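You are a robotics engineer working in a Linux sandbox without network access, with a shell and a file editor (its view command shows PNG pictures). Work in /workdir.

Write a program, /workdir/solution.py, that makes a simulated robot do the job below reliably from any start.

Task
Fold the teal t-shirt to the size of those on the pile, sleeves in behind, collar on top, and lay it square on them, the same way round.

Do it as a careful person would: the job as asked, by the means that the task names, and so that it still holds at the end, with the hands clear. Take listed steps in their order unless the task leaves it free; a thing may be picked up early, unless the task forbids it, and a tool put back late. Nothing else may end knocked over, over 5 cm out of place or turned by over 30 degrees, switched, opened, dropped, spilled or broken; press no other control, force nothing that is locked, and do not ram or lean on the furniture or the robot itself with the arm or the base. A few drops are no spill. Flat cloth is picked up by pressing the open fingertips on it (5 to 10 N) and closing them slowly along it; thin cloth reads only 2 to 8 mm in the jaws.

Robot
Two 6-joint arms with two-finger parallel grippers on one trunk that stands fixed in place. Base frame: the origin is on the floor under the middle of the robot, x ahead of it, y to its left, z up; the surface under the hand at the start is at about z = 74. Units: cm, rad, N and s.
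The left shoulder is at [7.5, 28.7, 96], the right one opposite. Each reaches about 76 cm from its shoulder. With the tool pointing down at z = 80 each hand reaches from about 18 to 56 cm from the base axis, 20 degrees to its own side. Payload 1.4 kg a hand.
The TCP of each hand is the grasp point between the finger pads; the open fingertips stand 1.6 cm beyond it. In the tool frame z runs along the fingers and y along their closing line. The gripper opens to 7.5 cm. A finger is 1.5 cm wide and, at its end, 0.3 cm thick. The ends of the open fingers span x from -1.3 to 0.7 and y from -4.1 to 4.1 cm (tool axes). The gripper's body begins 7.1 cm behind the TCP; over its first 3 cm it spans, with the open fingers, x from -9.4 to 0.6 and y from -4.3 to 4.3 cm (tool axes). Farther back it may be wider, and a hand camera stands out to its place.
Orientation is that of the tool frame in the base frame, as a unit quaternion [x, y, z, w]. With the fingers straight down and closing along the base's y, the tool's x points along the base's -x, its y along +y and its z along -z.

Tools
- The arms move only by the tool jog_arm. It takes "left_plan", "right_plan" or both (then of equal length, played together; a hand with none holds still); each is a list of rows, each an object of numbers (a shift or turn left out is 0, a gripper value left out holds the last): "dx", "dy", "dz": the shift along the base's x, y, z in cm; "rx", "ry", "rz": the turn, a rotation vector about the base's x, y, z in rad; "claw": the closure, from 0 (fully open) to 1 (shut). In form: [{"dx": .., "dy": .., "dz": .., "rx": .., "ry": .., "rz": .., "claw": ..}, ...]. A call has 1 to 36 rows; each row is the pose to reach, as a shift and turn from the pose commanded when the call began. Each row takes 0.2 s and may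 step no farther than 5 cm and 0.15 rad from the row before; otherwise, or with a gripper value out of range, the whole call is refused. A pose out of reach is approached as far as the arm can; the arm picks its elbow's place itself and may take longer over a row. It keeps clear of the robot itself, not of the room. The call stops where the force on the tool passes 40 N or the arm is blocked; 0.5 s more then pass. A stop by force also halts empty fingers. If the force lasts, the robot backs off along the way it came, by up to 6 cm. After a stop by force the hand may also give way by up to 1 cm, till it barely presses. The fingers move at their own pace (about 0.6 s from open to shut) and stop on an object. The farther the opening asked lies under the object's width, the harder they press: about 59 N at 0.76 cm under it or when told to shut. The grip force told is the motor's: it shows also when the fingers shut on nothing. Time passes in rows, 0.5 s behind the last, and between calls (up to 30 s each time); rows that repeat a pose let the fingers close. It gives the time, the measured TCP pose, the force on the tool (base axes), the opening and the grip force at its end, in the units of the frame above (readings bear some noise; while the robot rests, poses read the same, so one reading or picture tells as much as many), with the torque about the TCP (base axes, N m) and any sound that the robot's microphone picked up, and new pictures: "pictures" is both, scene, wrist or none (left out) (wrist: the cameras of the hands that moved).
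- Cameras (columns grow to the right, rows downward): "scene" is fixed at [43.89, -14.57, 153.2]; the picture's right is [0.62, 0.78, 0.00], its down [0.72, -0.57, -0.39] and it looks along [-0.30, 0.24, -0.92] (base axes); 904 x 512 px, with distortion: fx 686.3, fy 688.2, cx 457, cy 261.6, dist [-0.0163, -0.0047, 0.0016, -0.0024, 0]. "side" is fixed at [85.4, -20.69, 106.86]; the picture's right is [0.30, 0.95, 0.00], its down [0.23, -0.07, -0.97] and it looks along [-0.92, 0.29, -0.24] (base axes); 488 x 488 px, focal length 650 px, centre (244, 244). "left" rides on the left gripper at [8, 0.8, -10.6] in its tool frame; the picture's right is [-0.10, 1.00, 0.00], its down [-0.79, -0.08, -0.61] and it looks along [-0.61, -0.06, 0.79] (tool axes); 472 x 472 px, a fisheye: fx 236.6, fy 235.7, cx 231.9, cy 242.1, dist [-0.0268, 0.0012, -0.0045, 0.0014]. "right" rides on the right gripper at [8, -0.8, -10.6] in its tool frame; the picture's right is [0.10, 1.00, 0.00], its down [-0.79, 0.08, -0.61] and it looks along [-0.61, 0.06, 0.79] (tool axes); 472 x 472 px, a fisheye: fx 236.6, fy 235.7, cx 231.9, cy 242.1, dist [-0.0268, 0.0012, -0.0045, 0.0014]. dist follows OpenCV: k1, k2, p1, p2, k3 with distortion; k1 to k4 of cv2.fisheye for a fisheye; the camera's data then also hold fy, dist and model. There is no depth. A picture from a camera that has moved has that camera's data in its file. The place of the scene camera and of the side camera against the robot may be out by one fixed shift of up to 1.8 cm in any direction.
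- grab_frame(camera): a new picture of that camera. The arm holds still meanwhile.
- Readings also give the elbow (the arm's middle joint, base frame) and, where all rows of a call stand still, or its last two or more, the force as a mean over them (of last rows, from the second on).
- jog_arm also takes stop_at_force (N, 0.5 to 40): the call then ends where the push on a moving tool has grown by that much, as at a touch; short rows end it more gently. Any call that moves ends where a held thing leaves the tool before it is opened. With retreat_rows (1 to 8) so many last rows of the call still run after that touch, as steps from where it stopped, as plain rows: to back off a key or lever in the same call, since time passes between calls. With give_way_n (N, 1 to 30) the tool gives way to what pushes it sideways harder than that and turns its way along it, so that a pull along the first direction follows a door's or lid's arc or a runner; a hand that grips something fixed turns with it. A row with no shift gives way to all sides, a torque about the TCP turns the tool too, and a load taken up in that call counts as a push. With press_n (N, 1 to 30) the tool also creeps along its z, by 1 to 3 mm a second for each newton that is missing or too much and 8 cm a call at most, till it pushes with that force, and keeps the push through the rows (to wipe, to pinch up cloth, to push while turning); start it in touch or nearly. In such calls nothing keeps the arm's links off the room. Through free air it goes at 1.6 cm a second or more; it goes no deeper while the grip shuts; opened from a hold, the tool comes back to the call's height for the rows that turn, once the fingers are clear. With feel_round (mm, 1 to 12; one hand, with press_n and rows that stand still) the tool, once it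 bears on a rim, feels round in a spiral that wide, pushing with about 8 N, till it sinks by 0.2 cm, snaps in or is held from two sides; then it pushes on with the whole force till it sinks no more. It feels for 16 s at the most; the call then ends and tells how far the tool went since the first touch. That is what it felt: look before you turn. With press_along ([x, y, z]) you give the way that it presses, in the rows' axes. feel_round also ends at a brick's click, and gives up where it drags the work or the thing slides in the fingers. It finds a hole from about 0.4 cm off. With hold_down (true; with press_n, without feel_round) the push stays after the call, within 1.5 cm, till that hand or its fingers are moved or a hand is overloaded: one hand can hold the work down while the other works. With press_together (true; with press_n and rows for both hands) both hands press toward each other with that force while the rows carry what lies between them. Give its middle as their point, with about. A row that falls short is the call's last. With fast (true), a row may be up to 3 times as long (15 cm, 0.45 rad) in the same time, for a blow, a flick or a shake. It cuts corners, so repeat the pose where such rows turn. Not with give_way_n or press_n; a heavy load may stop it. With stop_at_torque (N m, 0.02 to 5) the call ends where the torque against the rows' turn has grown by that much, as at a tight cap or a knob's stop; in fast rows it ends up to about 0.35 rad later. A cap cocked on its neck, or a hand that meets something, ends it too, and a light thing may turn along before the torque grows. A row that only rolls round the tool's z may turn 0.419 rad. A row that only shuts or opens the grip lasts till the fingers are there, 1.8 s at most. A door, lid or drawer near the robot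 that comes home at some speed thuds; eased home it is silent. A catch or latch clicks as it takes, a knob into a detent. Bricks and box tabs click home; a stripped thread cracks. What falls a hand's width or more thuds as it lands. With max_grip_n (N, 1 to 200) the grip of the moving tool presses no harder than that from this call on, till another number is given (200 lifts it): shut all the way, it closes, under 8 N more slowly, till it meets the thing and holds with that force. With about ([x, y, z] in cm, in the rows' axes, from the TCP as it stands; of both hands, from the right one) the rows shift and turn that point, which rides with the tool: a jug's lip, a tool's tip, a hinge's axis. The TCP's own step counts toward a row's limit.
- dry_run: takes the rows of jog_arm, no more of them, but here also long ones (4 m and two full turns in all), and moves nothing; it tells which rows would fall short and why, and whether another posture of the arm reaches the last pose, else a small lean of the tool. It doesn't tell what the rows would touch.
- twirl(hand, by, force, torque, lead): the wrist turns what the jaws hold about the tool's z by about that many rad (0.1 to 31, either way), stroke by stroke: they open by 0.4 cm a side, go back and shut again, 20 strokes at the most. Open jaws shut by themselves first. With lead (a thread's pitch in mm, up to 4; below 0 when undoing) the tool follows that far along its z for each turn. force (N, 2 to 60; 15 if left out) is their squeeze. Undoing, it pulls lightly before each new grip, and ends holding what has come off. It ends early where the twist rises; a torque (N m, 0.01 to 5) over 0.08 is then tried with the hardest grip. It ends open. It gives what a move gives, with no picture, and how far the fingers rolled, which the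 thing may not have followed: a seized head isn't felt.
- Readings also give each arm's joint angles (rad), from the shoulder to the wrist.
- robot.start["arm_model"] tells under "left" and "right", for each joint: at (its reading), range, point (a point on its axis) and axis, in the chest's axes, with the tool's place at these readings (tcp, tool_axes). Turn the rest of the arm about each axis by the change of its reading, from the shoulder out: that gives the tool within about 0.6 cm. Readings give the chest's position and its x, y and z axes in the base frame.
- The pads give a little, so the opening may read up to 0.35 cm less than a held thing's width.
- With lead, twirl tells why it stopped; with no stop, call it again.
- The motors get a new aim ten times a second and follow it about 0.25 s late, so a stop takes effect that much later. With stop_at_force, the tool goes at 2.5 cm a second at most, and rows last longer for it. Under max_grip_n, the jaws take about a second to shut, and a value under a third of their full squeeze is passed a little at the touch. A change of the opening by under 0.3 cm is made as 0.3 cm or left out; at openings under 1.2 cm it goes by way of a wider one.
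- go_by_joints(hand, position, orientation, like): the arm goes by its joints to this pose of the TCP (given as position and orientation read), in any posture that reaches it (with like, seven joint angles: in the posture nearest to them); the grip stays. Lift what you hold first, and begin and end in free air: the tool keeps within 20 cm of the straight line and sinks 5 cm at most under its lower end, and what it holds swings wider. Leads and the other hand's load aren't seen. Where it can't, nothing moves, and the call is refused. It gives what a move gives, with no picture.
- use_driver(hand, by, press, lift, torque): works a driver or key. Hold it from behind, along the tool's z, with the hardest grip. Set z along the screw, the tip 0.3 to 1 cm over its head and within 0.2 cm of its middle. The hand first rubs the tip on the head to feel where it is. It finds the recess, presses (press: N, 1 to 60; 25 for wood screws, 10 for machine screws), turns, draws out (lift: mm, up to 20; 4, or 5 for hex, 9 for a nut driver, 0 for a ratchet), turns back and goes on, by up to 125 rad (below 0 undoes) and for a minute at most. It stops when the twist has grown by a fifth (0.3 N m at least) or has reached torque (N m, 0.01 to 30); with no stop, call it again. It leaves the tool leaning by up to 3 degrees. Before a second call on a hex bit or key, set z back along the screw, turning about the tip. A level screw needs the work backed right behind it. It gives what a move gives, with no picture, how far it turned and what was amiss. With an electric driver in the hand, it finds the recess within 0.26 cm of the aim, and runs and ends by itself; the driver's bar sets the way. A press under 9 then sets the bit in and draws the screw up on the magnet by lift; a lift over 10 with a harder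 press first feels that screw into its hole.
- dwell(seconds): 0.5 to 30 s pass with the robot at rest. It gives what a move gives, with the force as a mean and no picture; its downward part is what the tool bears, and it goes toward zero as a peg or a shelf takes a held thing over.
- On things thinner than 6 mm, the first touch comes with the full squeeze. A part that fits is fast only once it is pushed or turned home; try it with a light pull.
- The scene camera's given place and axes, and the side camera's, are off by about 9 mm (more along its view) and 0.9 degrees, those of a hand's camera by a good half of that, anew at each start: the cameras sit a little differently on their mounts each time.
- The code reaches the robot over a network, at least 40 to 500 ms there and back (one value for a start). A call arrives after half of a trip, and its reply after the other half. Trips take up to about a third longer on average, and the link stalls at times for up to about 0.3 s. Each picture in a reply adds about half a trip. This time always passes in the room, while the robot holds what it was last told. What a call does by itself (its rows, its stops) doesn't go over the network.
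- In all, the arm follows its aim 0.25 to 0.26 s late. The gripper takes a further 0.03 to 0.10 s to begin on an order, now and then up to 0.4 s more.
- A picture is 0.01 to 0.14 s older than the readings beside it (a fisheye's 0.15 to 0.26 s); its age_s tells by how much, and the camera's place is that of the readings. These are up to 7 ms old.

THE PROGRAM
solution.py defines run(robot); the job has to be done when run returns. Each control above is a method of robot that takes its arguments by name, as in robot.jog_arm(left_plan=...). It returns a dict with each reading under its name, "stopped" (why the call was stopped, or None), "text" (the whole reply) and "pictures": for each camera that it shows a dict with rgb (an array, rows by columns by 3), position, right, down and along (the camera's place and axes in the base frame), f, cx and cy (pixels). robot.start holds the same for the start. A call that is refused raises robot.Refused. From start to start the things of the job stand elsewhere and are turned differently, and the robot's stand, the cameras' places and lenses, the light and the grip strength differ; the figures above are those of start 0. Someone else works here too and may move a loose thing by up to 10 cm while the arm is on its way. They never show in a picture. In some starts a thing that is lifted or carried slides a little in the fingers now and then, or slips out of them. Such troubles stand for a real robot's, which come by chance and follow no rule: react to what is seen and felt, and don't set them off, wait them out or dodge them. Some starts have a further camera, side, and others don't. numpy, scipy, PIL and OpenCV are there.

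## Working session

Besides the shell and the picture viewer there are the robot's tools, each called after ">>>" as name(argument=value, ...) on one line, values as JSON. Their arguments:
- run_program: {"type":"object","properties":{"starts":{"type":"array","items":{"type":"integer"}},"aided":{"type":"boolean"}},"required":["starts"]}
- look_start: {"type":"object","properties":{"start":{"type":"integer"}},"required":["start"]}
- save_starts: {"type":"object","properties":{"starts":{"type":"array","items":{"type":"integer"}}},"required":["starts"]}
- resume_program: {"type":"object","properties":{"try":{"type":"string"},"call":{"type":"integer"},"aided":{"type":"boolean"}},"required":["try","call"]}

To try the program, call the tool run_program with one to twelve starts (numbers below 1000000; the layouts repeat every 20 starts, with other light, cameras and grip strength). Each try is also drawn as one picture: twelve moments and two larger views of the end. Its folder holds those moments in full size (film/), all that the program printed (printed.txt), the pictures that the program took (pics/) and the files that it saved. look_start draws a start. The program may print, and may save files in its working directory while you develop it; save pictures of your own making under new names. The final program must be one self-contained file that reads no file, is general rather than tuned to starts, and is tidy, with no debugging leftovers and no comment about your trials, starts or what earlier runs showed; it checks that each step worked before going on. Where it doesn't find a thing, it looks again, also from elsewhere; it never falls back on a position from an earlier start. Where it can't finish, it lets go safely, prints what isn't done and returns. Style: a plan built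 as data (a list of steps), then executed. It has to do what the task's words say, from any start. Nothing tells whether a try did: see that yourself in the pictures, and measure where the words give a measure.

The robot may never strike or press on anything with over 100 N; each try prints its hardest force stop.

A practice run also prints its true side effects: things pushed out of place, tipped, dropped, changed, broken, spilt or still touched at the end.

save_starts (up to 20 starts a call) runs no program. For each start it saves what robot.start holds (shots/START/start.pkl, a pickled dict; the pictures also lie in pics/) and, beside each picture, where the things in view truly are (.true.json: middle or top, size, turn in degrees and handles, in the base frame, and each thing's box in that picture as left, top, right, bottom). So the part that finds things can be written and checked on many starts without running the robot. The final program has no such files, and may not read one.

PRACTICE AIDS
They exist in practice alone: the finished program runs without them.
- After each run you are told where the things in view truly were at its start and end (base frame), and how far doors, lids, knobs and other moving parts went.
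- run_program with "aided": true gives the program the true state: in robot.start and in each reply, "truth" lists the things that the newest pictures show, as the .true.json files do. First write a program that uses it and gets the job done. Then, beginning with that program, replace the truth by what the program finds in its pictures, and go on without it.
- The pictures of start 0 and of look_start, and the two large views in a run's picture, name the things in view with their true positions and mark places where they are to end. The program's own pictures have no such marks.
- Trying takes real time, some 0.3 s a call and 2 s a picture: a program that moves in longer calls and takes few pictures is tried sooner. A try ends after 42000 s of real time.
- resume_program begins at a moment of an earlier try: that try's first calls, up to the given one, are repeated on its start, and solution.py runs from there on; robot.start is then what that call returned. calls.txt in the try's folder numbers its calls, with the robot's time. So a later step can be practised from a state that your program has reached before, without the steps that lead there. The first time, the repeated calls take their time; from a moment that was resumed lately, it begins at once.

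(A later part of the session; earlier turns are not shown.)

```bash
cd /workdir; cat src/e_job.py
```

```text
# ------------------------------------------------------------------ the job

UP = np.array([0, 0, 1.0])
PILE_TOP = TABLE + 4.2
PRESS = 7.0                 # N on the fingertips while they pinch
DESCENT = [(2.5, 0), (1.5, 0), (0.8, 0), (0.3, 0), (-0.2, 0), (-0.2, 0.33), (-0.2, 0.67), (-0.2, 1)]
LEFT_PARKED = Goal(np.array([33.0, 36, 93]), pointing(-30, 5), OPEN)
SHIRT_VIEWS = [Goal(np.array([30.0, -3, 101]), pointing(5, 22), OPEN),
               Goal(np.array([36.0, -7, 99]), pointing(22, 22), OPEN),
               Goal(np.array([36.0, -14, 99]), pointing(0, 22), OPEN)]
FOLDED_VIEWS = [Goal(np.array([32.0, -1, 99]), pointing(5, 13), OPEN),
                Goal(np.array([28.0, -8, 101]), pointing(0, 10), OPEN)] + SHIRT_VIEWS
PILE_VIEWS = [Goal(np.array([34.0, -37, 99]), pointing(0, 15), OPEN),
              Goal(np.array([38.0, -30, 100]), pointing(-10, 22), OPEN),
              Goal(np.array([30.0, -44, 100]), pointing(0, 14), OPEN),
              Goal(np.array([30.0, -22, 100]), pointing(0, 14), OPEN)]


class Moved(Trouble):
    """The thing is no longer where it was seen."""


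def above(frame):
    """A station from which to look down on a folded shirt."""
    return Goal(at(np.clip(frame.origin - [5, 0], [28, -46], [40, -10]), 100), pointing(0, 14), OPEN)


def glide(start, end, part):
    """A frame on the arc from one frame to the other."""
    turn, chord = end.angle - start.angle, end.origin - start.origin
    way = np.linalg.norm(chord) * toward(bearing(chord) + (part - 1) * turn / 2)
    return Frame(start.origin + part * way, start.angle + part * turn)


def arch(start, end, rise, count=8):
    """Goals from one place over to the other, as high as the cloth in the hand allows."""
    return [between(start, end, part).moved(UP * rise * (1 - abs(2 * part - 1) ** V["arch"]))
            for part in np.arange(1, count + 1) / count]


def brush(goal, way):
    """Goals that open the fingers and brush the held end over, along the way."""
    return [goal.moved(at(far * way, high), opening=V["open"])
            for far, high in ((0.5, 0), (1.2, 0), (2.0, 0.2), (V["brush"], 0.8), (2.5, 9))]


class Job:
    def __init__(self, robot):
        self.hands = Hands(robot)
        for name in HANDS:
            if name in robot.start["pictures"]:
                self.hands[name].view(robot.start["pictures"][name])
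        self.shirt = self.pile = self.size = self.room = self.seen = None

    # -------------------------------------------------------------- looking

    def survey(self, find, height, stations):
        """Look from one station after another till the whole thing is in sight."""
        colours, seen = np.zeros(MAP_XY.shape[:2] + (3,), np.uint8), np.zeros(MAP_XY.shape[:2], bool)
        for station in stations:
            self.hands.move({"left": [LEFT_PARKED], "right": [station]}, step=4.5, wait=1)
            new, sight = self.hands.view("right").from_above(height)
            colours, seen = np.where(seen[..., None], colours, new), seen | sight
            found = find(colours, seen)
            if found and found.hidden < 0.01:
                break
        if not found or found.hidden > 0.1:
            raise Trouble("it is not in sight")
        self.seen = colours, seen
        return found

    def look_at_shirt(self, height, stations=SHIRT_VIEWS):
        self.shirt = self.survey(find_shirt, height, stations)

    def look_at_pile(self, guess=None):
        """The pile's frame runs from its middle toward the collar."""
        guess = guess or self.pile
        outline = self.survey(find_pile, PILE_TOP - 1.2, [above(guess)] * bool(guess) + PILE_VIEWS if guess else PILE_VIEWS)
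        box, *size = outline.box(bearing(outline.centre - print_on(outline, self.seen[0])))
        self.pile = Frame(box.point(0.6, -0.15), box.angle - 1.3)
        self.size = np.array(size) + [1.2, 0.8]
        note("pile", pile=self.pile, size=self.size)

    # -------------------------------------------------------------- handling cloth

    def pinch(self, grips, height):
        """Pinch the cloth at these goals, after a look from close by. Gives how far each hand was off."""
        self.hands.move({name: [goal.moved(6 * UP)] for name, goal in grips.items()}, step=4.5, wait=1)
        slips = {}
        for name, goal in grips.items():
            slips[name], doubt = slip_of(self.hands.view(name), self.shirt, goal.tip, height)
            note("slip", name=name, slip=slips[name], doubt=doubt, goal=goal)
            if doubt > 0.55:
                raise Moved("the shirt has moved")
        grips = {name: goal.moved(-slips[name] * [1, 1, 0]) for name, goal in grips.items()}
        self.hands.move({name: [goal.moved(z * UP, push=part * PRESS) for z, part in DESCENT]
                         for name, goal in grips.items()}, step=2.0)
        for _ in range(4):
            sunk = {name: self.hands[name].goal.tip[2] - self.hands[name].truly(self.hands[name].joints)[0][2]
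                    for name in grips}
            note("sunk", sunk=sunk)
            if max(sunk.values()) < 0.2:
                break
            self.hands.move({name: [self.hands[name].goal.moved(-UP * (depth + 0.2) * (depth >= 0.2))]
                             for name, depth in sunk.items()})
        self.hands.move({name: [self.hands[name].goal._replace(opening=0.0)] for name in grips}, wait=1)
        widths = {name: self.hands[name].opening for name in grips}
        note("held", widths=widths)
        if min(widths.values()) < 0.07:
            raise Trouble("the fingers shut on nothing")
        return {name: self.hands[name].goal._replace(push=0.0) for name in grips}

    def let_go(self, ways):
        self.hands.move({name: brush(self.hands[name].goal, way) for name, way in ways.items()}, step=3.0)

    def first_possible(self, plan, choices, pinching=True):
        """The paths of the first choice that the arms can follow. Each begins with the goal of a pinch."""
        for choice in choices:
            try:
                paths = plan(*choice)
            except OutOfReach as trouble:
                note("unreachable", choice=choice, why=str(trouble))
                continue
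            if self.hands.can_do({name: [path[0].moved(6 * UP), path[0]._replace(push=PRESS)] + path[1:] if pinching else path
                                  for name, path in paths.items()}):
                note("chosen", choice=choice)
                return paths
        raise OutOfReach("the arms would be in each other's way")

    # -------------------------------------------------------------- the steps

    def find_things(self):
        self.look_at_pile()
        self.look_at_shirt(TABLE + 1)
        self.room = free_depth(*self.seen, self.shirt)
        self.hands.view("left")

    def lay_out(self):
        """Lift the shirt by its near shoulder and hem corner; lay it flat, with the near side folded in."""
        first, second = max(self.shirt.hull_sides(), key=lambda side: np.linalg.norm(side[1] - side[0]))
        on_fold = np.abs(Frame(first, bearing(second - first)).local(self.shirt.points)[:, 1]) < 0.8
        fold = fit_line(self.shirt.points[on_fold], 90)
        local = fold.local(self.shirt.points)
        hem = fold.point(*corner(local[local[:, 0] > local[:, 0].max() - 8], 1, 1) - [2.3, 0.6])
        shoulder = fold.point(local[:, 0].min() + 1.3, 2.3)
        held = self.pinch({"left": self.hands["left"].upright(at(hem, TABLE + 0.2), fold.angle - 185, 4.5),
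                           "right": self.hands["right"].upright(at(shoulder, TABLE + 0.2), fold.angle + 2, 5.0)},
                          TABLE + 1)

        near = float(np.clip(min(V["near"], self.room[1] - 33.5), max(24.5, self.room[0] + 2.5), 32))
        pile_side = max(self.pile.point(s * self.size[0] / 2, -self.size[1] / 2)[1] for s in (-1, 1))
        right = float(np.clip(pile_side + 5, V["y"], -11))
        note("place", near=near, right=right, room=self.room)

        def path(name, y, yaw, points):
            return [held[name].moved(7 * UP)] + [Goal(np.array([near + x, y, TABLE + z]), pointing(yaw, lean, 0), 0.0)
                                                 for x, z, lean in points]
        a, h, land = V["hem"]
        left = path("left", right + 39.5, -90, [(20, 24, 25), (V["out"], 39.5, 50), (V["out"], 39.5, 50), (V["out"] - V["back"], 31, 40), (8, 16.5, 10),
                                                (a, h, 0), ((a + land) / 2 + 0.5, h - 1.5, 0), (land, 1.8, 0)])
        right = path("right", right, 90, [(20, 23, 25), (V["out"], 38.5, 50), (V["out"], 38.5, 50), (V["out"] - V["back"], 28, 40), (8, 11.5, 10),
                                          (V["sh"][0], 3, 0), (V["sh"][0] * 0.3 + V["sh"][1] * 0.7, 2, 0), (V["sh"][1], 1.6, 0)])
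        self.hands.move({"left": left[:4], "right": right[:4]}, step=4.5)
        self.hands.move({"left": left[4:], "right": right[4:]})
        self.let_go({"left": toward(0), "right": V["sh"][2] * toward(180)})
        self.look_at_shirt(TABLE + 0.5)

    def body_frame(self):
        """A frame from the middle of the collar toward the hem, and the outline in it."""
        local = Frame(self.shirt.centre, 90).local(self.shirt.points)
        s, t = corner(local[local[:, 0] > local[:, 0].max() - 12], 1, 1)
        side = (local[:, 0] > s - 19) & (local[:, 0] < s - 2) & (local[:, 1] > t - 5)
        far_side = fit_line(self.shirt.points[side], 90)
        frame = collar_frame(self.shirt, Frame(far_side.point(0, -17), far_side.angle))
        return frame, frame.local(self.shirt.points)

    def fold_far_side(self):
        """Fold the far side and its sleeve in."""
        frame, local = self.body_frame()
        hem = corner(local[local[:, 0] > local[:, 0].max() - 12], 1, 1)
        cuff = corner(local[local[:, 0] < 24], -0.2, 1)
        note("flat", frame=frame, hem=hem, cuff=cuff)
        spots = {"left": hem - V["fhem"], "right": cuff + V["cuff"]}
        spots["right"][1] -= np.clip(frame.point(*spots["right"])[0] + 3.5 - self.room[1], 0, 6)
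        held = self.pinch({
            "left": self.hands["left"].upright(at(frame.point(*spots["left"]), TABLE + 0.2), frame.angle - 180, V["fopen"]),
            "right": self.hands["right"].upright(at(frame.point(*spots["right"]), TABLE + 0.2), frame.angle - 18, V["fopen"])},
            TABLE + 0.5)
        paths = {}
        for name, yaw, edge in (("left", frame.angle - 180, V["edges"][0]), ("right", frame.angle, V["edges"][1])):
            s, t = spots[name]
            span = t - V["grab"] - edge
            end = Goal(at(frame.point(s, edge - span + V["loss"]), TABLE + V["fz"]), pointing(yaw, V["farlean"], frame.angle - 90), 0.0)
            paths[name] = arch(held[name], end, 0.8 * span)
        self.hands.move(paths, step=3.0)
        self.let_go({name: toward(frame.angle + 90) for name in HANDS})
        self.look_at_shirt(TABLE + 0.8, FOLDED_VIEWS)

    def strip_frame(self):
        """As body_frame, once both sides are folded in."""
        local = Frame(self.shirt.centre, 90).local(self.shirt.points)
        middle = np.abs(local[:, 0]) < 16
        angle = np.mean([fit_line(self.shirt.points[middle & (side * local[:, 1] > 0)], 90).angle for side in (1, -1)])
        frame = collar_frame(self.shirt, Frame(self.shirt.centre, angle))
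        return frame, frame.local(self.shirt.points)

    def fold_in_half(self):
        frame, local = self.strip_frame()

        def sides(s):
            band = local[np.abs(local[:, 0] - s) < 2.5, 1]
            return np.median(band[band > 0]), np.median(band[band < 0])
        end = local[:, 0].max()
        hem = {side: np.median(local[(local[:, 0] > end - 5) & (np.abs(local[:, 1] - 5 * side) < 1.5), 0]) for side in (1, -1)}
        note("strip", frame=frame, hem=hem, widths=[sides(s) for s in (7, 15, 23, 31, end - 5)])
        shift = np.mean(sides(8)) - np.mean(sides(end - 5))
        turn = frame.angle - 90

        def plan(*hands):
            paths = {}
            for name, t, side, (first, last, inset, inward) in zip(HANDS, sides(end - 5), (1, -1), hands):
                grip = Goal(at(frame.point(hem[side] - inset, t - side * inward), TABLE + 0.3),
                            pointing(first[0] + turn, first[1], first[2] + turn), V["hopen"])
                land = Goal(at(frame.point(V["lands"] + inset, t + shift + V["hshift"] - side * (inward - 0.3)), TABLE + V["hz"]),
                            pointing(last[0] + turn, last[1], last[2] + turn), 0.0)
                paths[name] = ([grip] + arch(grip, land, V["rise"] * (end - V["lands"]) / 2, 10)
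                               + brush(land, toward(frame.angle + 180)))
            return paths
        paths = self.first_possible(plan, [(L1, R1), (L1, R5), (L4, R5), (L4, R6), (L3, R3)])
        held = self.pinch({name: path[0] for name, path in paths.items()}, TABLE + 0.8)
        self.hands.move({name: [goal.moved((held[name].tip - path[0].tip) * [1, 1, 0]) for goal in path[1:]]
                         for name, path in paths.items()})
        self.look_at_shirt(TABLE + 1.5, FOLDED_VIEWS)

    def unhandiness(self, middle):
        """By how many cm a pile with this middle lies too far, too near or too close to the shirt to lay it there."""
        length, width = self.size
        corners = np.array([middle.point(s * length / 2, t * width / 2) for s in (-1, 1) for t in (-1, 1)])
        base = self.hands["left"].points[0, :2]
        hang, land = middle.point(length / 2 + V["beyond"], 2 - width / 2), middle.point(-length / 2, 2 - width / 2)
        gap = (-middle.local(self.shirt.points[::4])[:, 1]).min() - width / 2
        return (max(np.linalg.norm(hang - base) - V["reach"], 0) + 0.5 * max(np.linalg.norm(land - base) - 59, 0)
                + 0.7 * max(max(26, self.room[0] + 1) - corners[:, 0].min(), 0) + 2 * max(2 - gap, 0))

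    def bring_pile_near(self):
        """The left hand cannot reach across to most places of the pile: slide the pile toward it."""
        self.look_at_pile()
        self.home = self.pile
        for _ in range(3):
            ends = [(far + 0.2 * abs(turn) + 0.1 * abs(drift),
                     Frame(self.pile.origin + far * toward(self.pile.angle + turn / 2 + 90 + drift), self.pile.angle + turn))
                    for far in range(2, 28) for drift in range(-20, 21, 5) for turn in range(-40, 61, 4)
                    if abs(9.5 * np.tan(np.radians(drift)) + 90 * np.radians(turn) / far) < 9]
            end = min(ends, key=lambda end: end[0] + 8 * self.unhandiness(end[1]))[1]
            note("handy", now=self.pile, bad=self.unhandiness(self.pile), end=end, then=self.unhandiness(end))
            if self.unhandiness(self.pile) < self.unhandiness(end) + 1.2:
                break
            self.slide_pile(end)
            self.look_at_pile(end)

    def slide_pile(self, end):
        """Push the pile by the lowest shirt's side, with both fingers of the right hand, till its middle is there."""
        arm, start, turn = self.hands["right"], self.pile, end.angle - self.pile.angle
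        along, across = Frame(start.origin, start.angle + turn / 2).local(end.origin)
        side, half = -np.sign(across), self.size[1] / 2
        s = np.clip(side * (half * along / across + 90 * np.radians(turn) / abs(across)), -6.2, 6.2)

        def plan(flip, lean):
            def goal(part, gap, z):
                frame = glide(start, end, part)
                tip, out = at(frame.point(s, side * (half + 0.6 + gap)), TABLE + z), frame.angle - 90 * side
                if lean:
                    return arm.reachable(Goal(tip, pointing(out + flip, lean, out + 180), OPEN))
                tool = arm.leaning(tip, out + flip).tool
                opening = 2 / max(abs(tool[2, 1]), 2 / OPEN)
                return Goal(tip + UP * abs(tool[2, 1]) * opening / 2, tool, opening)
            return {"right": [goal(0, 3, 10), goal(0, 3, 1)] + [goal(part, 0, 1) for part in np.linspace(0, 1, 5)]
                    + [goal(1, 2.5, 1.2), goal(1, 3, 11)]}
        path = self.first_possible(plan, [(0, 25), (0, 15), (180, 35), (0, 6), (0, 0), (180, 0)], False)["right"]
        self.hands.move({"right": path[:2]}, step=4)
        self.hands.move({"right": path[2:]}, step=V["pstep"])

    def put_pile_back(self):
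        for _ in range(2):
            start = self.pile
            note("back", now=start, home=self.home)
            if abs(start.local(self.home.origin)[1]) < 2:
                break
            before = self.shirt.box(start.angle)[0]
            self.slide_pile(self.home)
            self.pile = self.home
            self.look_at_packet()
            after = self.shirt.box(self.home.angle)[0]
            self.pile = Frame(after.point(*before.local(start.origin)), start.angle + after.angle - before.angle)

    def turn_over(self):
        """Lift the folded shirt by both ends of its fold, and lay it face up on the pile."""
        box, length, width = self.shirt.box(-90)
        note("packet", box=box, length=length, width=width)
        half, hang = width / 2 - V["inward"], length + 0.5 - V["deep"]
        start = Frame(box.point(V["deep"] - length / 2, 0), box.angle + 180)
        place = Frame(self.pile.point(-self.size[0] / 2, 0), self.pile.angle)
        top, out = PILE_TOP + hang, self.size[0] + V["beyond"]
        lifted, hung = start.point(-0.8 * hang, 0), place.point(out, 0)
        stages = [(start.point(-0.08 * hang, 0), TABLE + 7, 0), (start.point(-0.4 * hang, 0), TABLE + 0.78 * hang, 0),
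                  (lifted, TABLE + hang + 2, 0)]
        stages += [(lifted + part * (hung - lifted), top + 2.5, part) for part in (0.15, 0.45, 0.75, 1)]
        stages += [(place.point(s, 0), z, 1) for s, z in (
            (out, top - 1.5), (out - 8, top - 6.5), (0.4 * hang, PILE_TOP + 0.38 * hang),
            (V["stop"] + 3, PILE_TOP + V["tz"] + 1.5), (V["stop"], PILE_TOP + V["tz"]))]

        def plan(*hands):
            paths = {}
            for name, t, (grip, last, leans) in zip(HANDS, (-half, half), hands):
                arm, tip, turn = self.hands[name], at(start.point(0, t), TABLE + 0.5), start.angle - 90
                path = [arm.upright(tip, grip[0] + turn, V["wide"]) if len(grip) == 1 else
                        arm.reachable(Goal(tip, pointing(grip[0] + turn, grip[1], grip[2] + turn), V["wide"]))]
                for (middle, z, part), lean in zip(stages, np.interp(range(12), [2, 6, 8, 11], leans)):
                    angle = start.angle + part * (place.angle - start.angle)
                    yaw = (1 - part) * (grip[0] + turn) + part * (last + place.angle)
                    path.append(arm.leaning(at(Frame(middle, angle).point(0, t), z), yaw, int(lean), 85))
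                paths[name] = path + brush(path[-1], V["tbrush"] * toward(place.angle + 180))
            return paths
        paths = self.first_possible(plan, [(left, right) for left in V["lefts"] for right in V["rights"]])
        self.pinch({name: path[0] for name, path in paths.items()}, TABLE + 1.5)
        for first, last in ((1, 8), (8, 11), (11, 13), (13, 99)):
            self.hands.move({name: path[first:last] for name, path in paths.items()}, step=V["tstep"] if first < 11 else 3)
        self.look_at_packet()

    def z_fold(self):
        frame, local = self.strip_frame()
        spots, hangs = {}, {}
        for name, side, (down, inward) in zip(HANDS, (-1, 1), V["spots"]):
            s, t = corner(local[local[:, 0] < 8], -0.6, side)
            spots[name] = np.array([s + down, t - side * inward])
            hangs[name] = local[side * local[:, 1] > 5, 0].max() - spots[name][0] - V["gather"]
        hang, middle = np.mean(list(hangs.values())), np.mean(list(spots.values()), 0)
        start = Frame(frame.point(*middle), frame.angle)
        place = Frame(self.pile.point(-self.size[0] / 2, V["aside"]), self.pile.angle)
        note("zfold", start=start, place=place, half=spots["right"][1] - middle[1], hang=hang, spots=spots, hangs=hangs)
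        top, touch = PILE_TOP + hang + 2.5, V["lay"][0][0]
        hung = place.point(touch, 0)
        # middle, height, part of the turn, part of the twist, part of the untwist
        stages = [(start.origin + way * (hung - start.origin), z, turn, twist, 0) for way, z, turn, twist in (
            (0, TABLE + 8, 0, 0), (0.1, TABLE + 0.5 * hang, 0.12, 0), (0.25, TABLE + hang - 5, 0.35, 0.2),
            (0.42, top - 2, 0.6, 0.6), (0.6, top, 0.8, 0.9), (0.8, top, 0.95, 1), (1, top, 1, 1))]
        end = self.size[0] - middle[0] - V["short"]
        stages += [(place.point(s, 0), PILE_TOP + hang - z, 1, 1, 0) for s, z in V["lay"]]
        stages += [(place.point(s * end, 0), PILE_TOP + z, 1, 1, back) for s, z, back in V["path"]]

        def plan(*hands):
            paths = {}
            for name, side, (grip, leans), phi in zip(HANDS, (-1, 1), hands, V["phi"]):
                arm, tip, turn = self.hands[name], at(frame.point(*spots[name]), TABLE + 0.3), start.angle - 90
                path = [arm.upright(tip, grip[0] + turn, V["wide"]) if len(grip) == 1 else
                        arm.reachable(Goal(tip, pointing(grip[0] + turn, grip[1], grip[2] + turn), V["wide"]))]
                ds, dt = spots[name] - middle
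                for (centre, z, part, twist, back), lean in zip(stages, np.interp(range(len(stages)), [2, 6, 9, 12], leans)):
                    angle = start.angle + part * (place.angle - start.angle)
                    yaw = angle - 90 + (1 - back) * ((1 - twist) * grip[0] + twist * side * phi) + back * side * V["last_phi"]
                    held = twist * (1 - back)
                    spot = Frame(centre, angle).point(ds * (1 - twist - back), dt - side * (V["slack"] * held - V["taut"] * back))
                    path.append(arm.leaning(at(spot, z - held * (ds + side * V["tilt"])), yaw, int(lean), 85))
                paths[name] = path + [path[-1].moved(at(far * toward(place.angle - side * V["splay"]), high), opening=V["ropen"])
                                      for far, high in V["release"]]
            return paths
        paths = self.first_possible(plan, [(left, right) for left in V["lefts"] for right in V["rights"]])
        held = self.pinch({name: path[0] for name, path in paths.items()}, TABLE + 0.8)
        paths = {name: [goal.moved((held[name].tip - path[0].tip) * [1, 1, 0]) for goal in path] for name, path in paths.items()}
        n, laid = len(stages) + 1, 8 + len(V["lay"])

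        def go(first, last, step=3):
            self.hands.move({name: path[first:last] for name, path in paths.items()}, step=step)
        go(1, 4, 4)
        go(4, 8)
        for attempt in range(3):
            go(8, laid, V["lstep"])
            hem = [place.local(np.array(p[:2])) for t in self.hands.robot.truth if "teal" in t["name"] for p in t["own_corners"][:2]]
            note("hem", hem=hem)
            if not hem or attempt == 2 or max(abs(p[1]) for p in hem) < 9.5:
                break
            go(7, 8)
        go(laid, n - 3)
        go(n - 3, n)
        go(n, 99)
        self.look_at_packet()
        spy(self)

    def look_at_packet(self):
        self.look_at_shirt(PILE_TOP + 0.8, [above(self.pile)] + PILE_VIEWS)


def run(robot):
    job = Job(robot)
    for step in ["find_things", "lay_out", "fold_far_side"] + V["steps"]:
        getattr(job, step)()
```

```bash
cd /workdir; cat src/b_view.py src/d_shape.py
```

```text
# ------------------------------------------------------------------ cameras

MAP_ORIGIN = np.array([8.0, -66.0])     # the table as a picture from above:
MAP_SIZE = (300, 460)                   # columns run along x, rows along y
MAP_SCALE = 4.0                         # pixels per cm
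MAP_XY = MAP_ORIGIN + np.stack(np.meshgrid(*map(np.arange, MAP_SIZE)), -1) / MAP_SCALE


def tealness(rgb):
    """Over 1 on the teal shirt."""
    red, green, blue = np.moveaxis(rgb.astype(np.float32), -1, 0)
    return np.where(blue < 1.35 * green + 5, (green - red) / (green + red + 30) / 0.085, 0)


def yellowness(rgb):
    """Over 1 on the top shirt of the pile, but not on its print."""
    red, green, blue = np.moveaxis(rgb.astype(np.float32), -1, 0)
    return np.where((red > 0.9 * green) & (green > 0.64 * red), (green - blue) / (green + blue + 40) / 0.22, 0)


class View:
    """A picture of a hand's fisheye camera, with the tool's pose as it was read."""

    def __init__(self, picture, tcp, tool, opening):
        self.rgb = np.asarray(picture["rgb"])
        self.focal = np.array([picture["f"], picture.get("fy", picture["f"])])
        self.centre = np.array([picture["cx"], picture["cy"]])
        self.dist = np.asarray(picture["dist"], float)
        self.axes = np.array([picture[name] for name in ("right", "down", "along")], float)
        self.place = np.array(picture["position"], float)
        self.tcp, self.tool, self.opening = tcp, tool, opening
        self.edges, self.lengths = self.room_edges()

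    def stretch(self, angle):
        return 1 + sum(k * angle ** (2 * i + 2) for i, k in enumerate(self.dist[:4]))

    def pixels(self, points):
        local = (points - self.place) @ self.axes.T
        radius = np.hypot(local[..., 0], local[..., 1]) + 1e-9
        angle = np.minimum(np.arctan2(radius, local[..., 2]), 1.4)
        return self.centre + self.focal * local[..., :2] * (angle * self.stretch(angle) / radius)[..., None]

    def rays(self, pixels):
        flat = (pixels - self.centre) / self.focal
        radius = np.linalg.norm(flat, axis=-1, keepdims=True) + 1e-9
        angle = radius
        for _ in range(5):
            angle = radius / self.stretch(angle)
        return np.concatenate([flat / radius * np.sin(angle), np.cos(angle)], -1) @ self.axes

    def clear(self, rays, margin=0.35):
        """Which rays lie in the picture's circle and pass by the hand's own gripper."""
        local, eye = rays @ self.tool, (self.place - self.tcp) @ self.tool
        reach = eye[0] / np.maximum(-local[..., 0], 1e-3)
        side, depth = np.abs(eye[1] + reach * local[..., 1]), eye[2] + reach * local[..., 2]
        shut = (OPEN - self.opening) / 2
        outer = np.interp(depth, [-9.0, -8.8, -6.5, -4.8, -0.5, 2.3], [1.8, 4.2, 6.6, 6.6, 4.9, 4.2])
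        inner = np.interp(depth, [-5.9, -5.7, 0.0, 2.3], [-9.0, 2.5, 3.4, 3.9])
        hidden = ((depth < 2.3 + margin) & (side > inner - shut - margin)
                  & (side < outer - shut * (depth > -6.5) + margin))
        return ~hidden & (rays @ self.axes[2] > np.cos(1.06))

    def fingertip(self, guess):
        """The pixel of the dark finger's point near a guessed pixel."""
        column, row = np.round(guess).astype(int)
        patch = cv2.GaussianBlur(self.rgb[row - 26:row + 40, column - 26:column + 27, 1], (0, 0), 0.6)
        patch = cv2.resize(patch, None, fx=3, fy=3, interpolation=cv2.INTER_CUBIC).astype(float)
        dark, light = np.percentile(patch[-30:], 15), np.percentile(patch[:90], 30)
        count, labels = cv2.connectedComponents((patch <= dark + 0.4 * abs(light - dark)).astype(np.uint8))
        rows, columns = np.nonzero(labels == 1 + np.bincount(labels[-1], minlength=count)[1:].argmax())
        point = [columns[rows < rows.min() + 6].mean(), rows.min()]
        return np.array([column - 26, row - 26]) + (np.array(point) - 1) / 3

    def mount(self):
        """The camera's place in the tool frame, from where it sees the open fingertips; or None."""
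        half = self.opening / 2 + 0.15
        tips = self.tcp + np.array([[0.65, -half, TIP], [0.65, half, TIP]]) @ self.tool.T
        rays = self.rays(np.array([self.fingertip(guess) for guess in self.pixels(tips)]))
        across = [np.eye(3) - np.outer(ray, ray) for ray in rays]
        place = np.linalg.solve(across[0] + across[1], across[0] @ tips[0] + across[1] @ tips[1])
        if np.linalg.norm(across[0] @ (tips[0] - place)) > 0.09 or np.linalg.norm(place - self.place) > 2.2:
            return None
        return (place - self.tcp) @ self.tool

    def room_edges(self):
        """Rays to both ends of the straight edges that belong to neither gripper nor shirts."""
        grey = cv2.GaussianBlur(cv2.cvtColor(self.rgb, cv2.COLOR_RGB2GRAY).astype(np.float32), (0, 0), 0.9)
        found = cv2.createLineSegmentDetector(cv2.LSD_REFINE_STD, 1.0).detect(np.uint8(np.sqrt(grey * 255)))[0]
        ends = np.zeros((0, 2, 2)) if found is None else found.reshape(-1, 2, 2).astype(float)
        length = np.linalg.norm(ends[:, 0] - ends[:, 1], axis=1)
        middle = ends.mean(1)
        cloth = cv2.dilate(np.uint8(tealness(cv2.blur(self.rgb, (5, 5))) > 2), np.ones((15, 15)))
        column, row = np.clip(middle.astype(int), 0, np.array(grey.shape[::-1]) - 1).T
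        keep = (length > 9) & self.clear(self.rays(middle), 1.2) & (cloth[row, column] == 0)
        return self.rays(ends[keep]), length[keep]

    def tilt(self, guess, spread):
        """The turn (a rotation vector) that makes the room's edges run along the base's axes.

        It is sought within about `spread` degrees of the guess. Also gives how well it is known.
        """
        normals = np.cross(self.edges[:, 0], self.edges[:, 1])
        normals /= np.linalg.norm(normals, axis=1, keepdims=True)
        middles = self.edges.sum(1) / np.linalg.norm(self.edges.sum(1), axis=1, keepdims=True)
        lever = np.sqrt(np.maximum(1 - middles ** 2, 0.05))
        noise = (np.radians(0.25) + 0.25 / self.lengths)[:, None]
        prior = np.radians(spread) ** -2

        steps = np.radians(spread) * np.linspace(-2.1, 2.1, 13)
        trials = np.stack(np.meshgrid(steps, steps, steps), -1).reshape(-1, 3)
        miss = np.abs(normals @ Rotation.from_rotvec(guess + trials).as_matrix().transpose(0, 2, 1)) / lever
        votes = np.exp(-(miss.min(2) / (noise[:, 0] + np.radians(0.8))) ** 2) @ self.lengths
        turn = guess + trials[np.argmax((votes + 1) * (1 - 0.02 * prior * (trials ** 2).sum(1)))]

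        for slack in np.radians([1.0, 0.7, 0.5, 0.3, 0.15, 0, 0, 0]):
            turned = normals @ turn_matrix(turn).T
            miss = turned / lever
            weight = (noise + slack) ** -2 / (1 + (miss / (1.5 * (noise + slack))) ** 2) ** 2
            weight *= np.abs(miss) == np.abs(miss).min(1, keepdims=True)
            hessian, slope = prior * np.eye(3), prior * (turn - guess)
            for axis in range(3):
                rate = np.cross(turned, np.eye(3)[axis]) / lever[:, [axis]]
                hessian += (rate * weight[:, [axis]]).T @ rate
                slope += rate.T @ (weight[:, axis] * miss[:, axis])
            turn = turn - np.linalg.solve(hessian, slope)
        return turn, np.sqrt(np.diag(np.linalg.inv(hessian)))

    def put_right(self, shift, turn, mount):
        """Shift and turn the tool's pose as read, and set the camera on its true mount."""
        self.tcp = self.tcp + shift
        self.tool, self.axes = turn_matrix(turn) @ self.tool, self.axes @ turn_matrix(turn).T
        self.place = self.tcp + self.tool @ mount

    def from_above(self, height):
        """The map's colours as if all lay at this height, and which of its pixels are in sight."""
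        points = np.dstack([MAP_XY, np.full(MAP_XY.shape[:2], height)])
        pixels = self.pixels(points).astype(np.float32)
        rays = (points - self.place) / np.linalg.norm(points - self.place, axis=-1, keepdims=True)
        inside = (pixels > 1).all(-1) & (pixels < np.array(self.rgb.shape[1::-1]) - 2).all(-1)
        colours = cv2.remap(self.rgb, pixels[..., 0], pixels[..., 1], cv2.INTER_LINEAR)
        return colours, inside & self.clear(rays)


# ------------------------------------------------------------------ shapes

COLLAR = [0, 1.5, 3, 4.85, 6, 7.5], [1.35, 1.25, 0.9, 0, 0.65, 1.15]    # its outline: out from the middle, back


class Frame(NamedTuple):
    """Flat coordinates on a garment: s runs along the angle, t to the right of it."""
    origin: np.ndarray
    angle: float

    def axes(self):
        return np.array([toward(self.angle), toward(self.angle - 90)])

    def point(self, s, t):
        return self.origin + np.array([s, t]) @ self.axes()

    def local(self, points):
        return (points - self.origin) @ self.axes().T


class Outline:
    """A patch on the map."""

    def __init__(self, contour, seen):
        self.mask = cv2.drawContours(np.zeros(seen.shape, np.uint8), [contour], 0, 1, -1) > 0
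        self.points = MAP_ORIGIN + contour[:, 0] / MAP_SCALE
        self.area = self.mask.sum() / MAP_SCALE ** 2
        self.centre = MAP_XY[self.mask].mean(0)
        cut_off = cv2.dilate(np.uint8(~seen), np.ones((5, 5)), borderValue=1)[contour[:, 0, 1], contour[:, 0, 0]] > 0
        self.hidden = cut_off.mean()
        self.edge = self.points[~cut_off]

    @classmethod
    def all_of(cls, mask, seen):
        """The patches of the mask, the largest first."""
        mask = cv2.morphologyEx(np.uint8(mask & seen), cv2.MORPH_OPEN, np.ones((3, 3)))
        contours = cv2.findContours(mask, cv2.RETR_EXTERNAL, cv2.CHAIN_APPROX_NONE)[0]
        return [cls(contour, seen) for contour in sorted(contours, key=cv2.contourArea, reverse=True)
                if cv2.contourArea(contour) > 20 * MAP_SCALE ** 2]

    def hull_sides(self):
        """The straight sides of the convex hull, as pairs of ends, anticlockwise."""
        hull = cv2.approxPolyDP(cv2.convexHull(np.float32(self.points)), 0.45, True)[:, 0].astype(float)
        return list(zip(hull, np.roll(hull, -1, 0)))

    def box(self, angle):
        """The rectangle of the outline, turned about by the angle: its middle as a frame, its length and width."""
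        best = None
        for trial in angle + np.arange(-44, 45, 1.0):
            local = Frame(self.centre, trial).local(self.points)
            low, high = np.percentile(local, [4, 96], axis=0)
            misfit = np.minimum(np.abs(np.c_[local - low, local - high]).min(1), 1.5).mean()
            if best is None or misfit < best[0]:
                best = misfit, Frame(Frame(self.centre, trial).point(*(low + high) / 2), trial), *(high - low)
        return best[1:]


def corner(local, s, t):
    """The point that lies farthest in the direction (s, t)."""
    return local[np.argmax(local @ [s, t])]


def fit_line(points, angle):
    """A frame along the line through most of the points, pointing about along the angle."""
    dx, dy, x, y = cv2.fitLine(np.float32(points), cv2.DIST_HUBER, 0.2, 0.01, 0.01)[:, 0]
    return Frame(np.array([x, y], float), angle + (bearing([dx, dy]) - angle + 90) % 180 - 90)


def collar_frame(outline, guess):
    """The guessed frame, shifted so that it starts between the collar's two points."""
    local = guess.local(outline.points)
    local = local[local[:, 0] < local[np.abs(local[:, 1]) < 6, 0].min() + 5]
    fits = []
    for t in np.arange(-4, 4.1, 0.25):
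        near = local[np.abs(local[:, 1] - t) < COLLAR[0][-1]]
        gaps = near[:, 0] - np.interp(np.abs(near[:, 1] - t), *COLLAR)
        fits.append((np.minimum(np.abs(gaps - np.median(gaps)), 0.8).mean() + 0.01 * abs(t), np.median(gaps), t))
    return Frame(guess.point(*min(fits)[1:]), guess.angle)


def free_depth(colours, seen, shirt):
    """From which x to which x the table is clear in front of the robot."""
    colours = cv2.blur(colours, (3, 3)).astype(float) + 4
    tint, light = np.log(colours[..., 0] / colours[..., 2]), colours[..., 1]
    near = cv2.dilate(np.uint8(shirt.mask), np.ones((9, 9))) > 0
    ring = (cv2.dilate(np.uint8(shirt.mask), np.ones((33, 33))) > 0) & ~near & seen
    bare = (np.abs(tint - np.median(tint[ring]) - 0.1) < 0.42) & (light > 0.3 * np.median(light[ring]))
    band = seen & (np.abs(MAP_XY[..., 1]) < 17)
    taken = ((~bare & ~near & band).sum(0) > 0.3 * band.sum(0)) | (band.sum(0) < 40)
    xs = MAP_XY[0, :, 0]
    return (xs[taken & (xs < shirt.centre[0])].max(initial=xs[0]),
            xs[taken & (xs > shirt.centre[0])].min(initial=xs[-1]))


def find_shirt(colours, seen):
    patches = Outline.all_of(tealness(colours) > 1, seen)
    return patches[0] if patches and patches[0].area > 150 else None


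def find_pile(colours, seen):
    """The yellow patch that is a rectangle and bears a print."""
    for patch in Outline.all_of(yellowness(colours) > 1, seen):
        if 250 < patch.area < 500 and patch.area > 0.85 * np.prod(cv2.minAreaRect(np.float32(patch.points))[1]):
            if print_on(patch, colours) is not None:
                return patch
    return None


def print_on(patch, colours):
    """The middle of the orange print on a yellow patch, or None."""
    redness = (colours[..., 0] + 1.0) / (colours[..., 1] + 1.0)
    spots = Outline.all_of(patch.mask & (redness > 1.13 * np.median(redness[patch.mask])), patch.mask)
    return spots[0].centre if spots else None


def slip_of(view, outline, spot, height):
    """By how much a hand above the spot is truly off from where it is taken to be, against the outline.

    Also gives the share of the edges near the spot that do not agree with the outline.
    """
    colours, seen = view.from_above(height)
    edge = np.concatenate([patch.edge for patch in Outline.all_of(tealness(colours) > 1, seen)] + [np.zeros((0, 2))])
    edge = edge[np.linalg.norm(edge - spot[:2], axis=1) < 16][::2]
    if len(edge) < 15:
        return np.zeros(3), 1.0
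    known, rays = cKDTree(outline.points), (edge - view.place[:2]) / (view.place[2] - spot[2])
    weights = np.exp(-(np.linalg.norm(edge - spot[:2], axis=1) / 12) ** 2)

    def gaps(slip):
        return known.query(edge + slip[:2] + rays * slip[2])[0]

    trials = [np.array([x, y, 0.0]) for x in range(-5, 6) for y in range(-5, 6)]
    guess = min(trials, key=lambda slip: np.minimum(gaps(slip), 1.5) @ weights + 0.2 * np.linalg.norm(slip))
    slip = least_squares(lambda slip: np.r_[weights * gaps(slip), slip * [0.15, 0.15, 0.5]], guess + 0.05,
                         loss="soft_l1", f_scale=0.25, diff_step=None, x_scale=1.0).x
    return slip, float((gaps(slip) > 1.0) @ weights / weights.sum())
```

```bash
cd /workdir; cat dev/variants.py dev/harness.py dev/probe.py dev/build.sh
```

```text
def lefts(*grips): return [(g, l) for g in grips for l in ((25, 40, 30, 0), (40, 55, 45, 45))]
def rights(*yaws): return [((yaw,), (0, 25, 0, 0)) for yaw in yaws]
G45, G55, G75, G90 = (-45, 15, -45), (-55, 18, -55), (-75, 22, -75), (-90, 24, -90)
LOW = [(0.15, 17.5, 0), (0.5, 11.5, 0.3), (0.85, 5.5, 0.8), (1, 3.2, 1)]
LOWER = [(0.15, 17.5, 0), (0.5, 10.5, 0.3), (0.8, 4.5, 1), (1, 2.4, 1)]
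CRUSH = [(16, 0), (8, 5), (-1, 17.5)]
DRAG = [(20, 1), (10, 3), (1, 8), (-1, 17.5)]
DRAG2 = [(22, 2), (13, 4), (2, 9), (-2, 17.5)]
BRUSH = ((0.5, 0), (1.2, 0), (2.0, 0.2), (3.5, 0.8), (2.5, 9))
RISE = ((0.7, 0), (1.5, 0.3), (2.3, 1.0), (3.0, 2.5), (2.5, 9))
DIAG = dict(lefts=lefts(G55, G75), rights=rights(55, 75), spots=((0.7, 0.9), (0.7, 0.9)), wide=3.5, gather=1.3)
CROSS = dict(lefts=lefts(G75, G90), rights=rights(75), spots=((0.9, 1.3), (1.1, 1.3)), wide=4.0, gather=0.8)
FLAP = dict(lefts=lefts(G45, G55, G75), rights=rights(55, 75), spots=((2.2, 0.9), (1.5, 0.9)), wide=4.0, gather=1.3)
V = dict(arch=1.5, open=3.5, brush=3.5, y=-14.5, hem=(-2.2, 5.8, 3.7), sh=(2, 1, 0.7), out=28, back=2, near=26.5,
         cuff=(1.0, -1.0), grab=1.5, loss=1.3, farlean=25, edges=(9.2, 9.3), fopen=4.5, fhem=(2.0, 0.6), fz=2.2,
         steps=["bring_pile_near", "z_fold"], reach=64, beyond=-2, pstep=2.0,
         splay=0, lay=DRAG, path=LOW, phi=(75, 60), last_phi=10, slack=0.5, taut=0.3, tilt=0, aside=0, short=2.5, lstep=3,
         ropen=3.0, release=BRUSH, film=('z_fold',), **DIAG)
WIDE = dict(hem=(-2.2, 6.8, 5.7))
VARIANTS = [dict(),
            dict(CROSS),
            dict(FLAP),
            dict(WIDE, lay=CRUSH, release=RISE),
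            dict(CROSS, **WIDE, lay=DRAG2, phi=(88, 75), release=RISE, ropen=2.0),
            dict(FLAP, **WIDE, lay=DRAG2, phi=(60, 45), path=LOWER, splay=-20),
            dict(WIDE, slack=2.0, taut=0.8, sh=(2, 1, -0.5), ropen=2.0),
            dict(CROSS, tilt=1.0, slack=1.2, last_phi=45, sh=(2, 1, -0.5), splay=-25),
            dict(WIDE, phi=(88, 45), slack=0, taut=1.0, last_phi=-15, path=LOWER, release=RISE),
            dict(WIDE, spots=((0.3, 0.5), (0.4, 0.5)), wide=3.5, gather=1.0, lay=DRAG2, slack=1.0),
            dict(FLAP, lay=CRUSH, slack=1.5, taut=0.8, sh=(2, 1, 0), ropen=4.5),
            dict(CROSS, **WIDE, tilt=-1.0, last_phi=70, taut=0.6, sh=(2, 1, 0))]

# ---- development harness
import os, pickle, time, traceback, sys
LOG = []
def _short(v):
    if isinstance(v, np.ndarray): return np.round(v, 2).tolist()
    if isinstance(v, (float, np.floating)): return round(float(v), 2)
    if isinstance(v, Goal): return _short(v.tip)
    if isinstance(v, dict): return {k: _short(x) for k, x in v.items()}
    if isinstance(v, (tuple, list)): return [_short(x) for x in v]
    return v
def _plain(v):
    if isinstance(v, dict): return {k: _plain(x) for k, x in v.items()}
    if isinstance(v, (tuple, list)): return [_plain(x) for x in v]
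    return v
def _stack():
    f, names = sys._getframe(), []
    while f:
        if f.f_code.co_filename == _stack.__code__.co_filename and f.f_code.co_name[0] not in '_<' and f.f_code.co_name not in ('run', 'note', 'call'): names.append(f.f_code.co_name)
        f = f.f_back
    return '/'.join(names[::-1])
def note(tag, **data):
    LOG.append(dict(kind='note', tag=tag, where=_stack(), **_plain(data)))
    open('log.txt', 'a').write(f"  # {tag} {_short(data)}\n")
def spy(job):
    p = job.pile.point(0, -30)
    job.hands.move({"left": [job.hands["left"].upright(at(p, 88), job.pile.angle - 90, OPEN, 36)], "right": [Goal(np.array([30.0, -48, 100]), pointing(0, 14), OPEN)]}, step=4.5)
    job.hands.view("left")
def spy_old(job):
    if job.hands['left'].goal.tip[1] > 20:
        p = job.pile.point(11, 0)
        job.hands.move({'left': [Goal(np.array([min(p[0], 36), max(p[1] + 42, -4), 95]), pointing(-80, 20), OPEN)]}, step=4.5)
    job.hands.robot.grab_frame(camera='left')
class Recorder:
    def __init__(s, robot): s.r, s.start, s.Refused, s.t0, s.n, s.truth = robot, robot.start, robot.Refused, time.time(), 0, None
    def __getattr__(s, name):
        def call(**kw):
            where = _stack()
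            if name == 'jog_arm' and any(w in where for w in V.get('film', ())) and 'survey' not in where and 'pinch' not in where: kw = dict(kw, pictures='both')
            rep = getattr(s.r, name)(**kw); s.n += 1; s.truth = rep.get('truth', s.truth)
            LOG.append(dict(kind=name, n=s.n, where=where, args=kw, reply=rep))
            o = f"{s.n} {name} {where} t={rep.get('time_s')} real={time.time()-s.t0:.0f} stop={rep.get('stopped')}"
            if name == 'jog_arm':
                for h in HANDS:
                    if h + '_plan' in kw: o += f" | {h[0]} n={len(kw[h+'_plan'])} p={rep[h+'_position']} F={rep[h+'_wrist_force']} w={rep[h+'_grip_width']} g={rep[h+'_grasp_force']}"
            open('log.txt', 'a').write(o + '\n')
            return rep
        return call
_move, _view, _run = Hands.move, Arm.view, run
def _move2(self, paths, *a, **k):
    _move(self, paths, *a, **k)
    note('miss', **{h: self[h].truly(self[h].joints)[0] - self[h].goal.tip for h in paths})
def _view2(self, picture):
    v = _view(self, picture)
    LOG.append(dict(kind='view', where=_stack(), name=self.name, errors=self.errors.copy(), data={k: x for k, x in v.__dict__.items() if k not in ('edges', 'lengths')}))
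    return v
Hands.move, Arm.view = _move2, _view2
def run(robot):
    number = int(os.getcwd().split('start')[-1].split('_')[0])
    V.update(VARIANTS[(number // 20) % len(VARIANTS)])
    note('variant', **V)
    try:
        _run(Recorder(robot))
    except Exception:
        print(traceback.format_exc().splitlines()[-1][-150:]); open('log.txt', 'a').write(traceback.format_exc())
    finally:
        pickle.dump(LOG, open('log.pkl', 'wb'))

# ---- dry-run probe
class _Done(Exception): pass
def canned(job, near, y, pile):
    F = Frame(np.array([near + 9.6, y]), 90)
    P = [F.point(*p) for p in [(0, -5.2), (1.4, 0), (0, 5.2), (1.6, 9.6), (42.6, 9), (42.6, -9), (1.6, -9.6)]]
    m = cv2.fillPoly(np.zeros(MAP_XY.shape[:2], np.uint8), [np.int32((np.array(P) - MAP_ORIGIN) * MAP_SCALE)], 1) > 0
    job.shirt = Outline.all_of(m, np.ones_like(m))[0]
    job.pile, job.size, job.room = Frame(np.array(pile[:2], float), pile[2]), np.array([22.9, 18.9]), (15, 63)
def _all(self, plan, choices, pinching=True):
    res = ''
    for choice in choices:
        try: paths = plan(*choice)
        except OutOfReach as t: res += ' U' + str(t)[4]; continue
        full = {name: [path[0].moved(6 * UP), path[0]._replace(push=PRESS)] + path[1:] if pinching else path for name, path in paths.items()}
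        plans = {name + "_plan": self.hands[name].plan(self.hands[name].aims(goals)[0]) for name, goals in full.items()}
        try: text = self.hands.robot.dry_run(**plans)["text"]
        except Exception as e: res += ' X'; open('texts.txt', 'a').write(str(e) + '\n'); continue
        open('texts.txt', 'a').write(f"{choice} {text}\n")
        res += ' ok' if 'fall short' not in text else ' ' + '|'.join(re.findall(r"rows? ([\d\- ,toand]+)", text)[:1]).replace(' ', '')[:12]
    open('probe.txt', 'a').write(res + '\n')
    raise _Done
def run(robot):
    number = int(os.getcwd().split('start')[-1].split('_')[0]); base = dict(V)
    job = Job(robot); Job.first_possible = _all
    job.hands.move({"left": [LEFT_PARKED], "right": [Goal(np.array([35.0, -30, 100]), pointing(0, 14), OPEN)]}, step=4.5)
    near, y, pile = CASES[(number // 20) % len(CASES)]
    open('probe.txt', 'a').write(f"case {near, y, pile}\n")
    for i, v in enumerate(VARIANTS):
        V.clear(); V.update(base); V.update(v); canned(job, near, y, pile)
        open('probe.txt', 'a').write(f"v{i}:")
        try: getattr(job, PROBE)()
        except _Done: pass
CASES = [(24, -16, (40, -29, 12)), (25.5, -16, (43, -29, 22)), (25, -16, (36, -31, 0))]
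PROBE = 'z_fold'
cd /workdir; cat src/[a-e]_*.py dev/variants.py dev/harness.py > solution.py; python -c "import solution"
```

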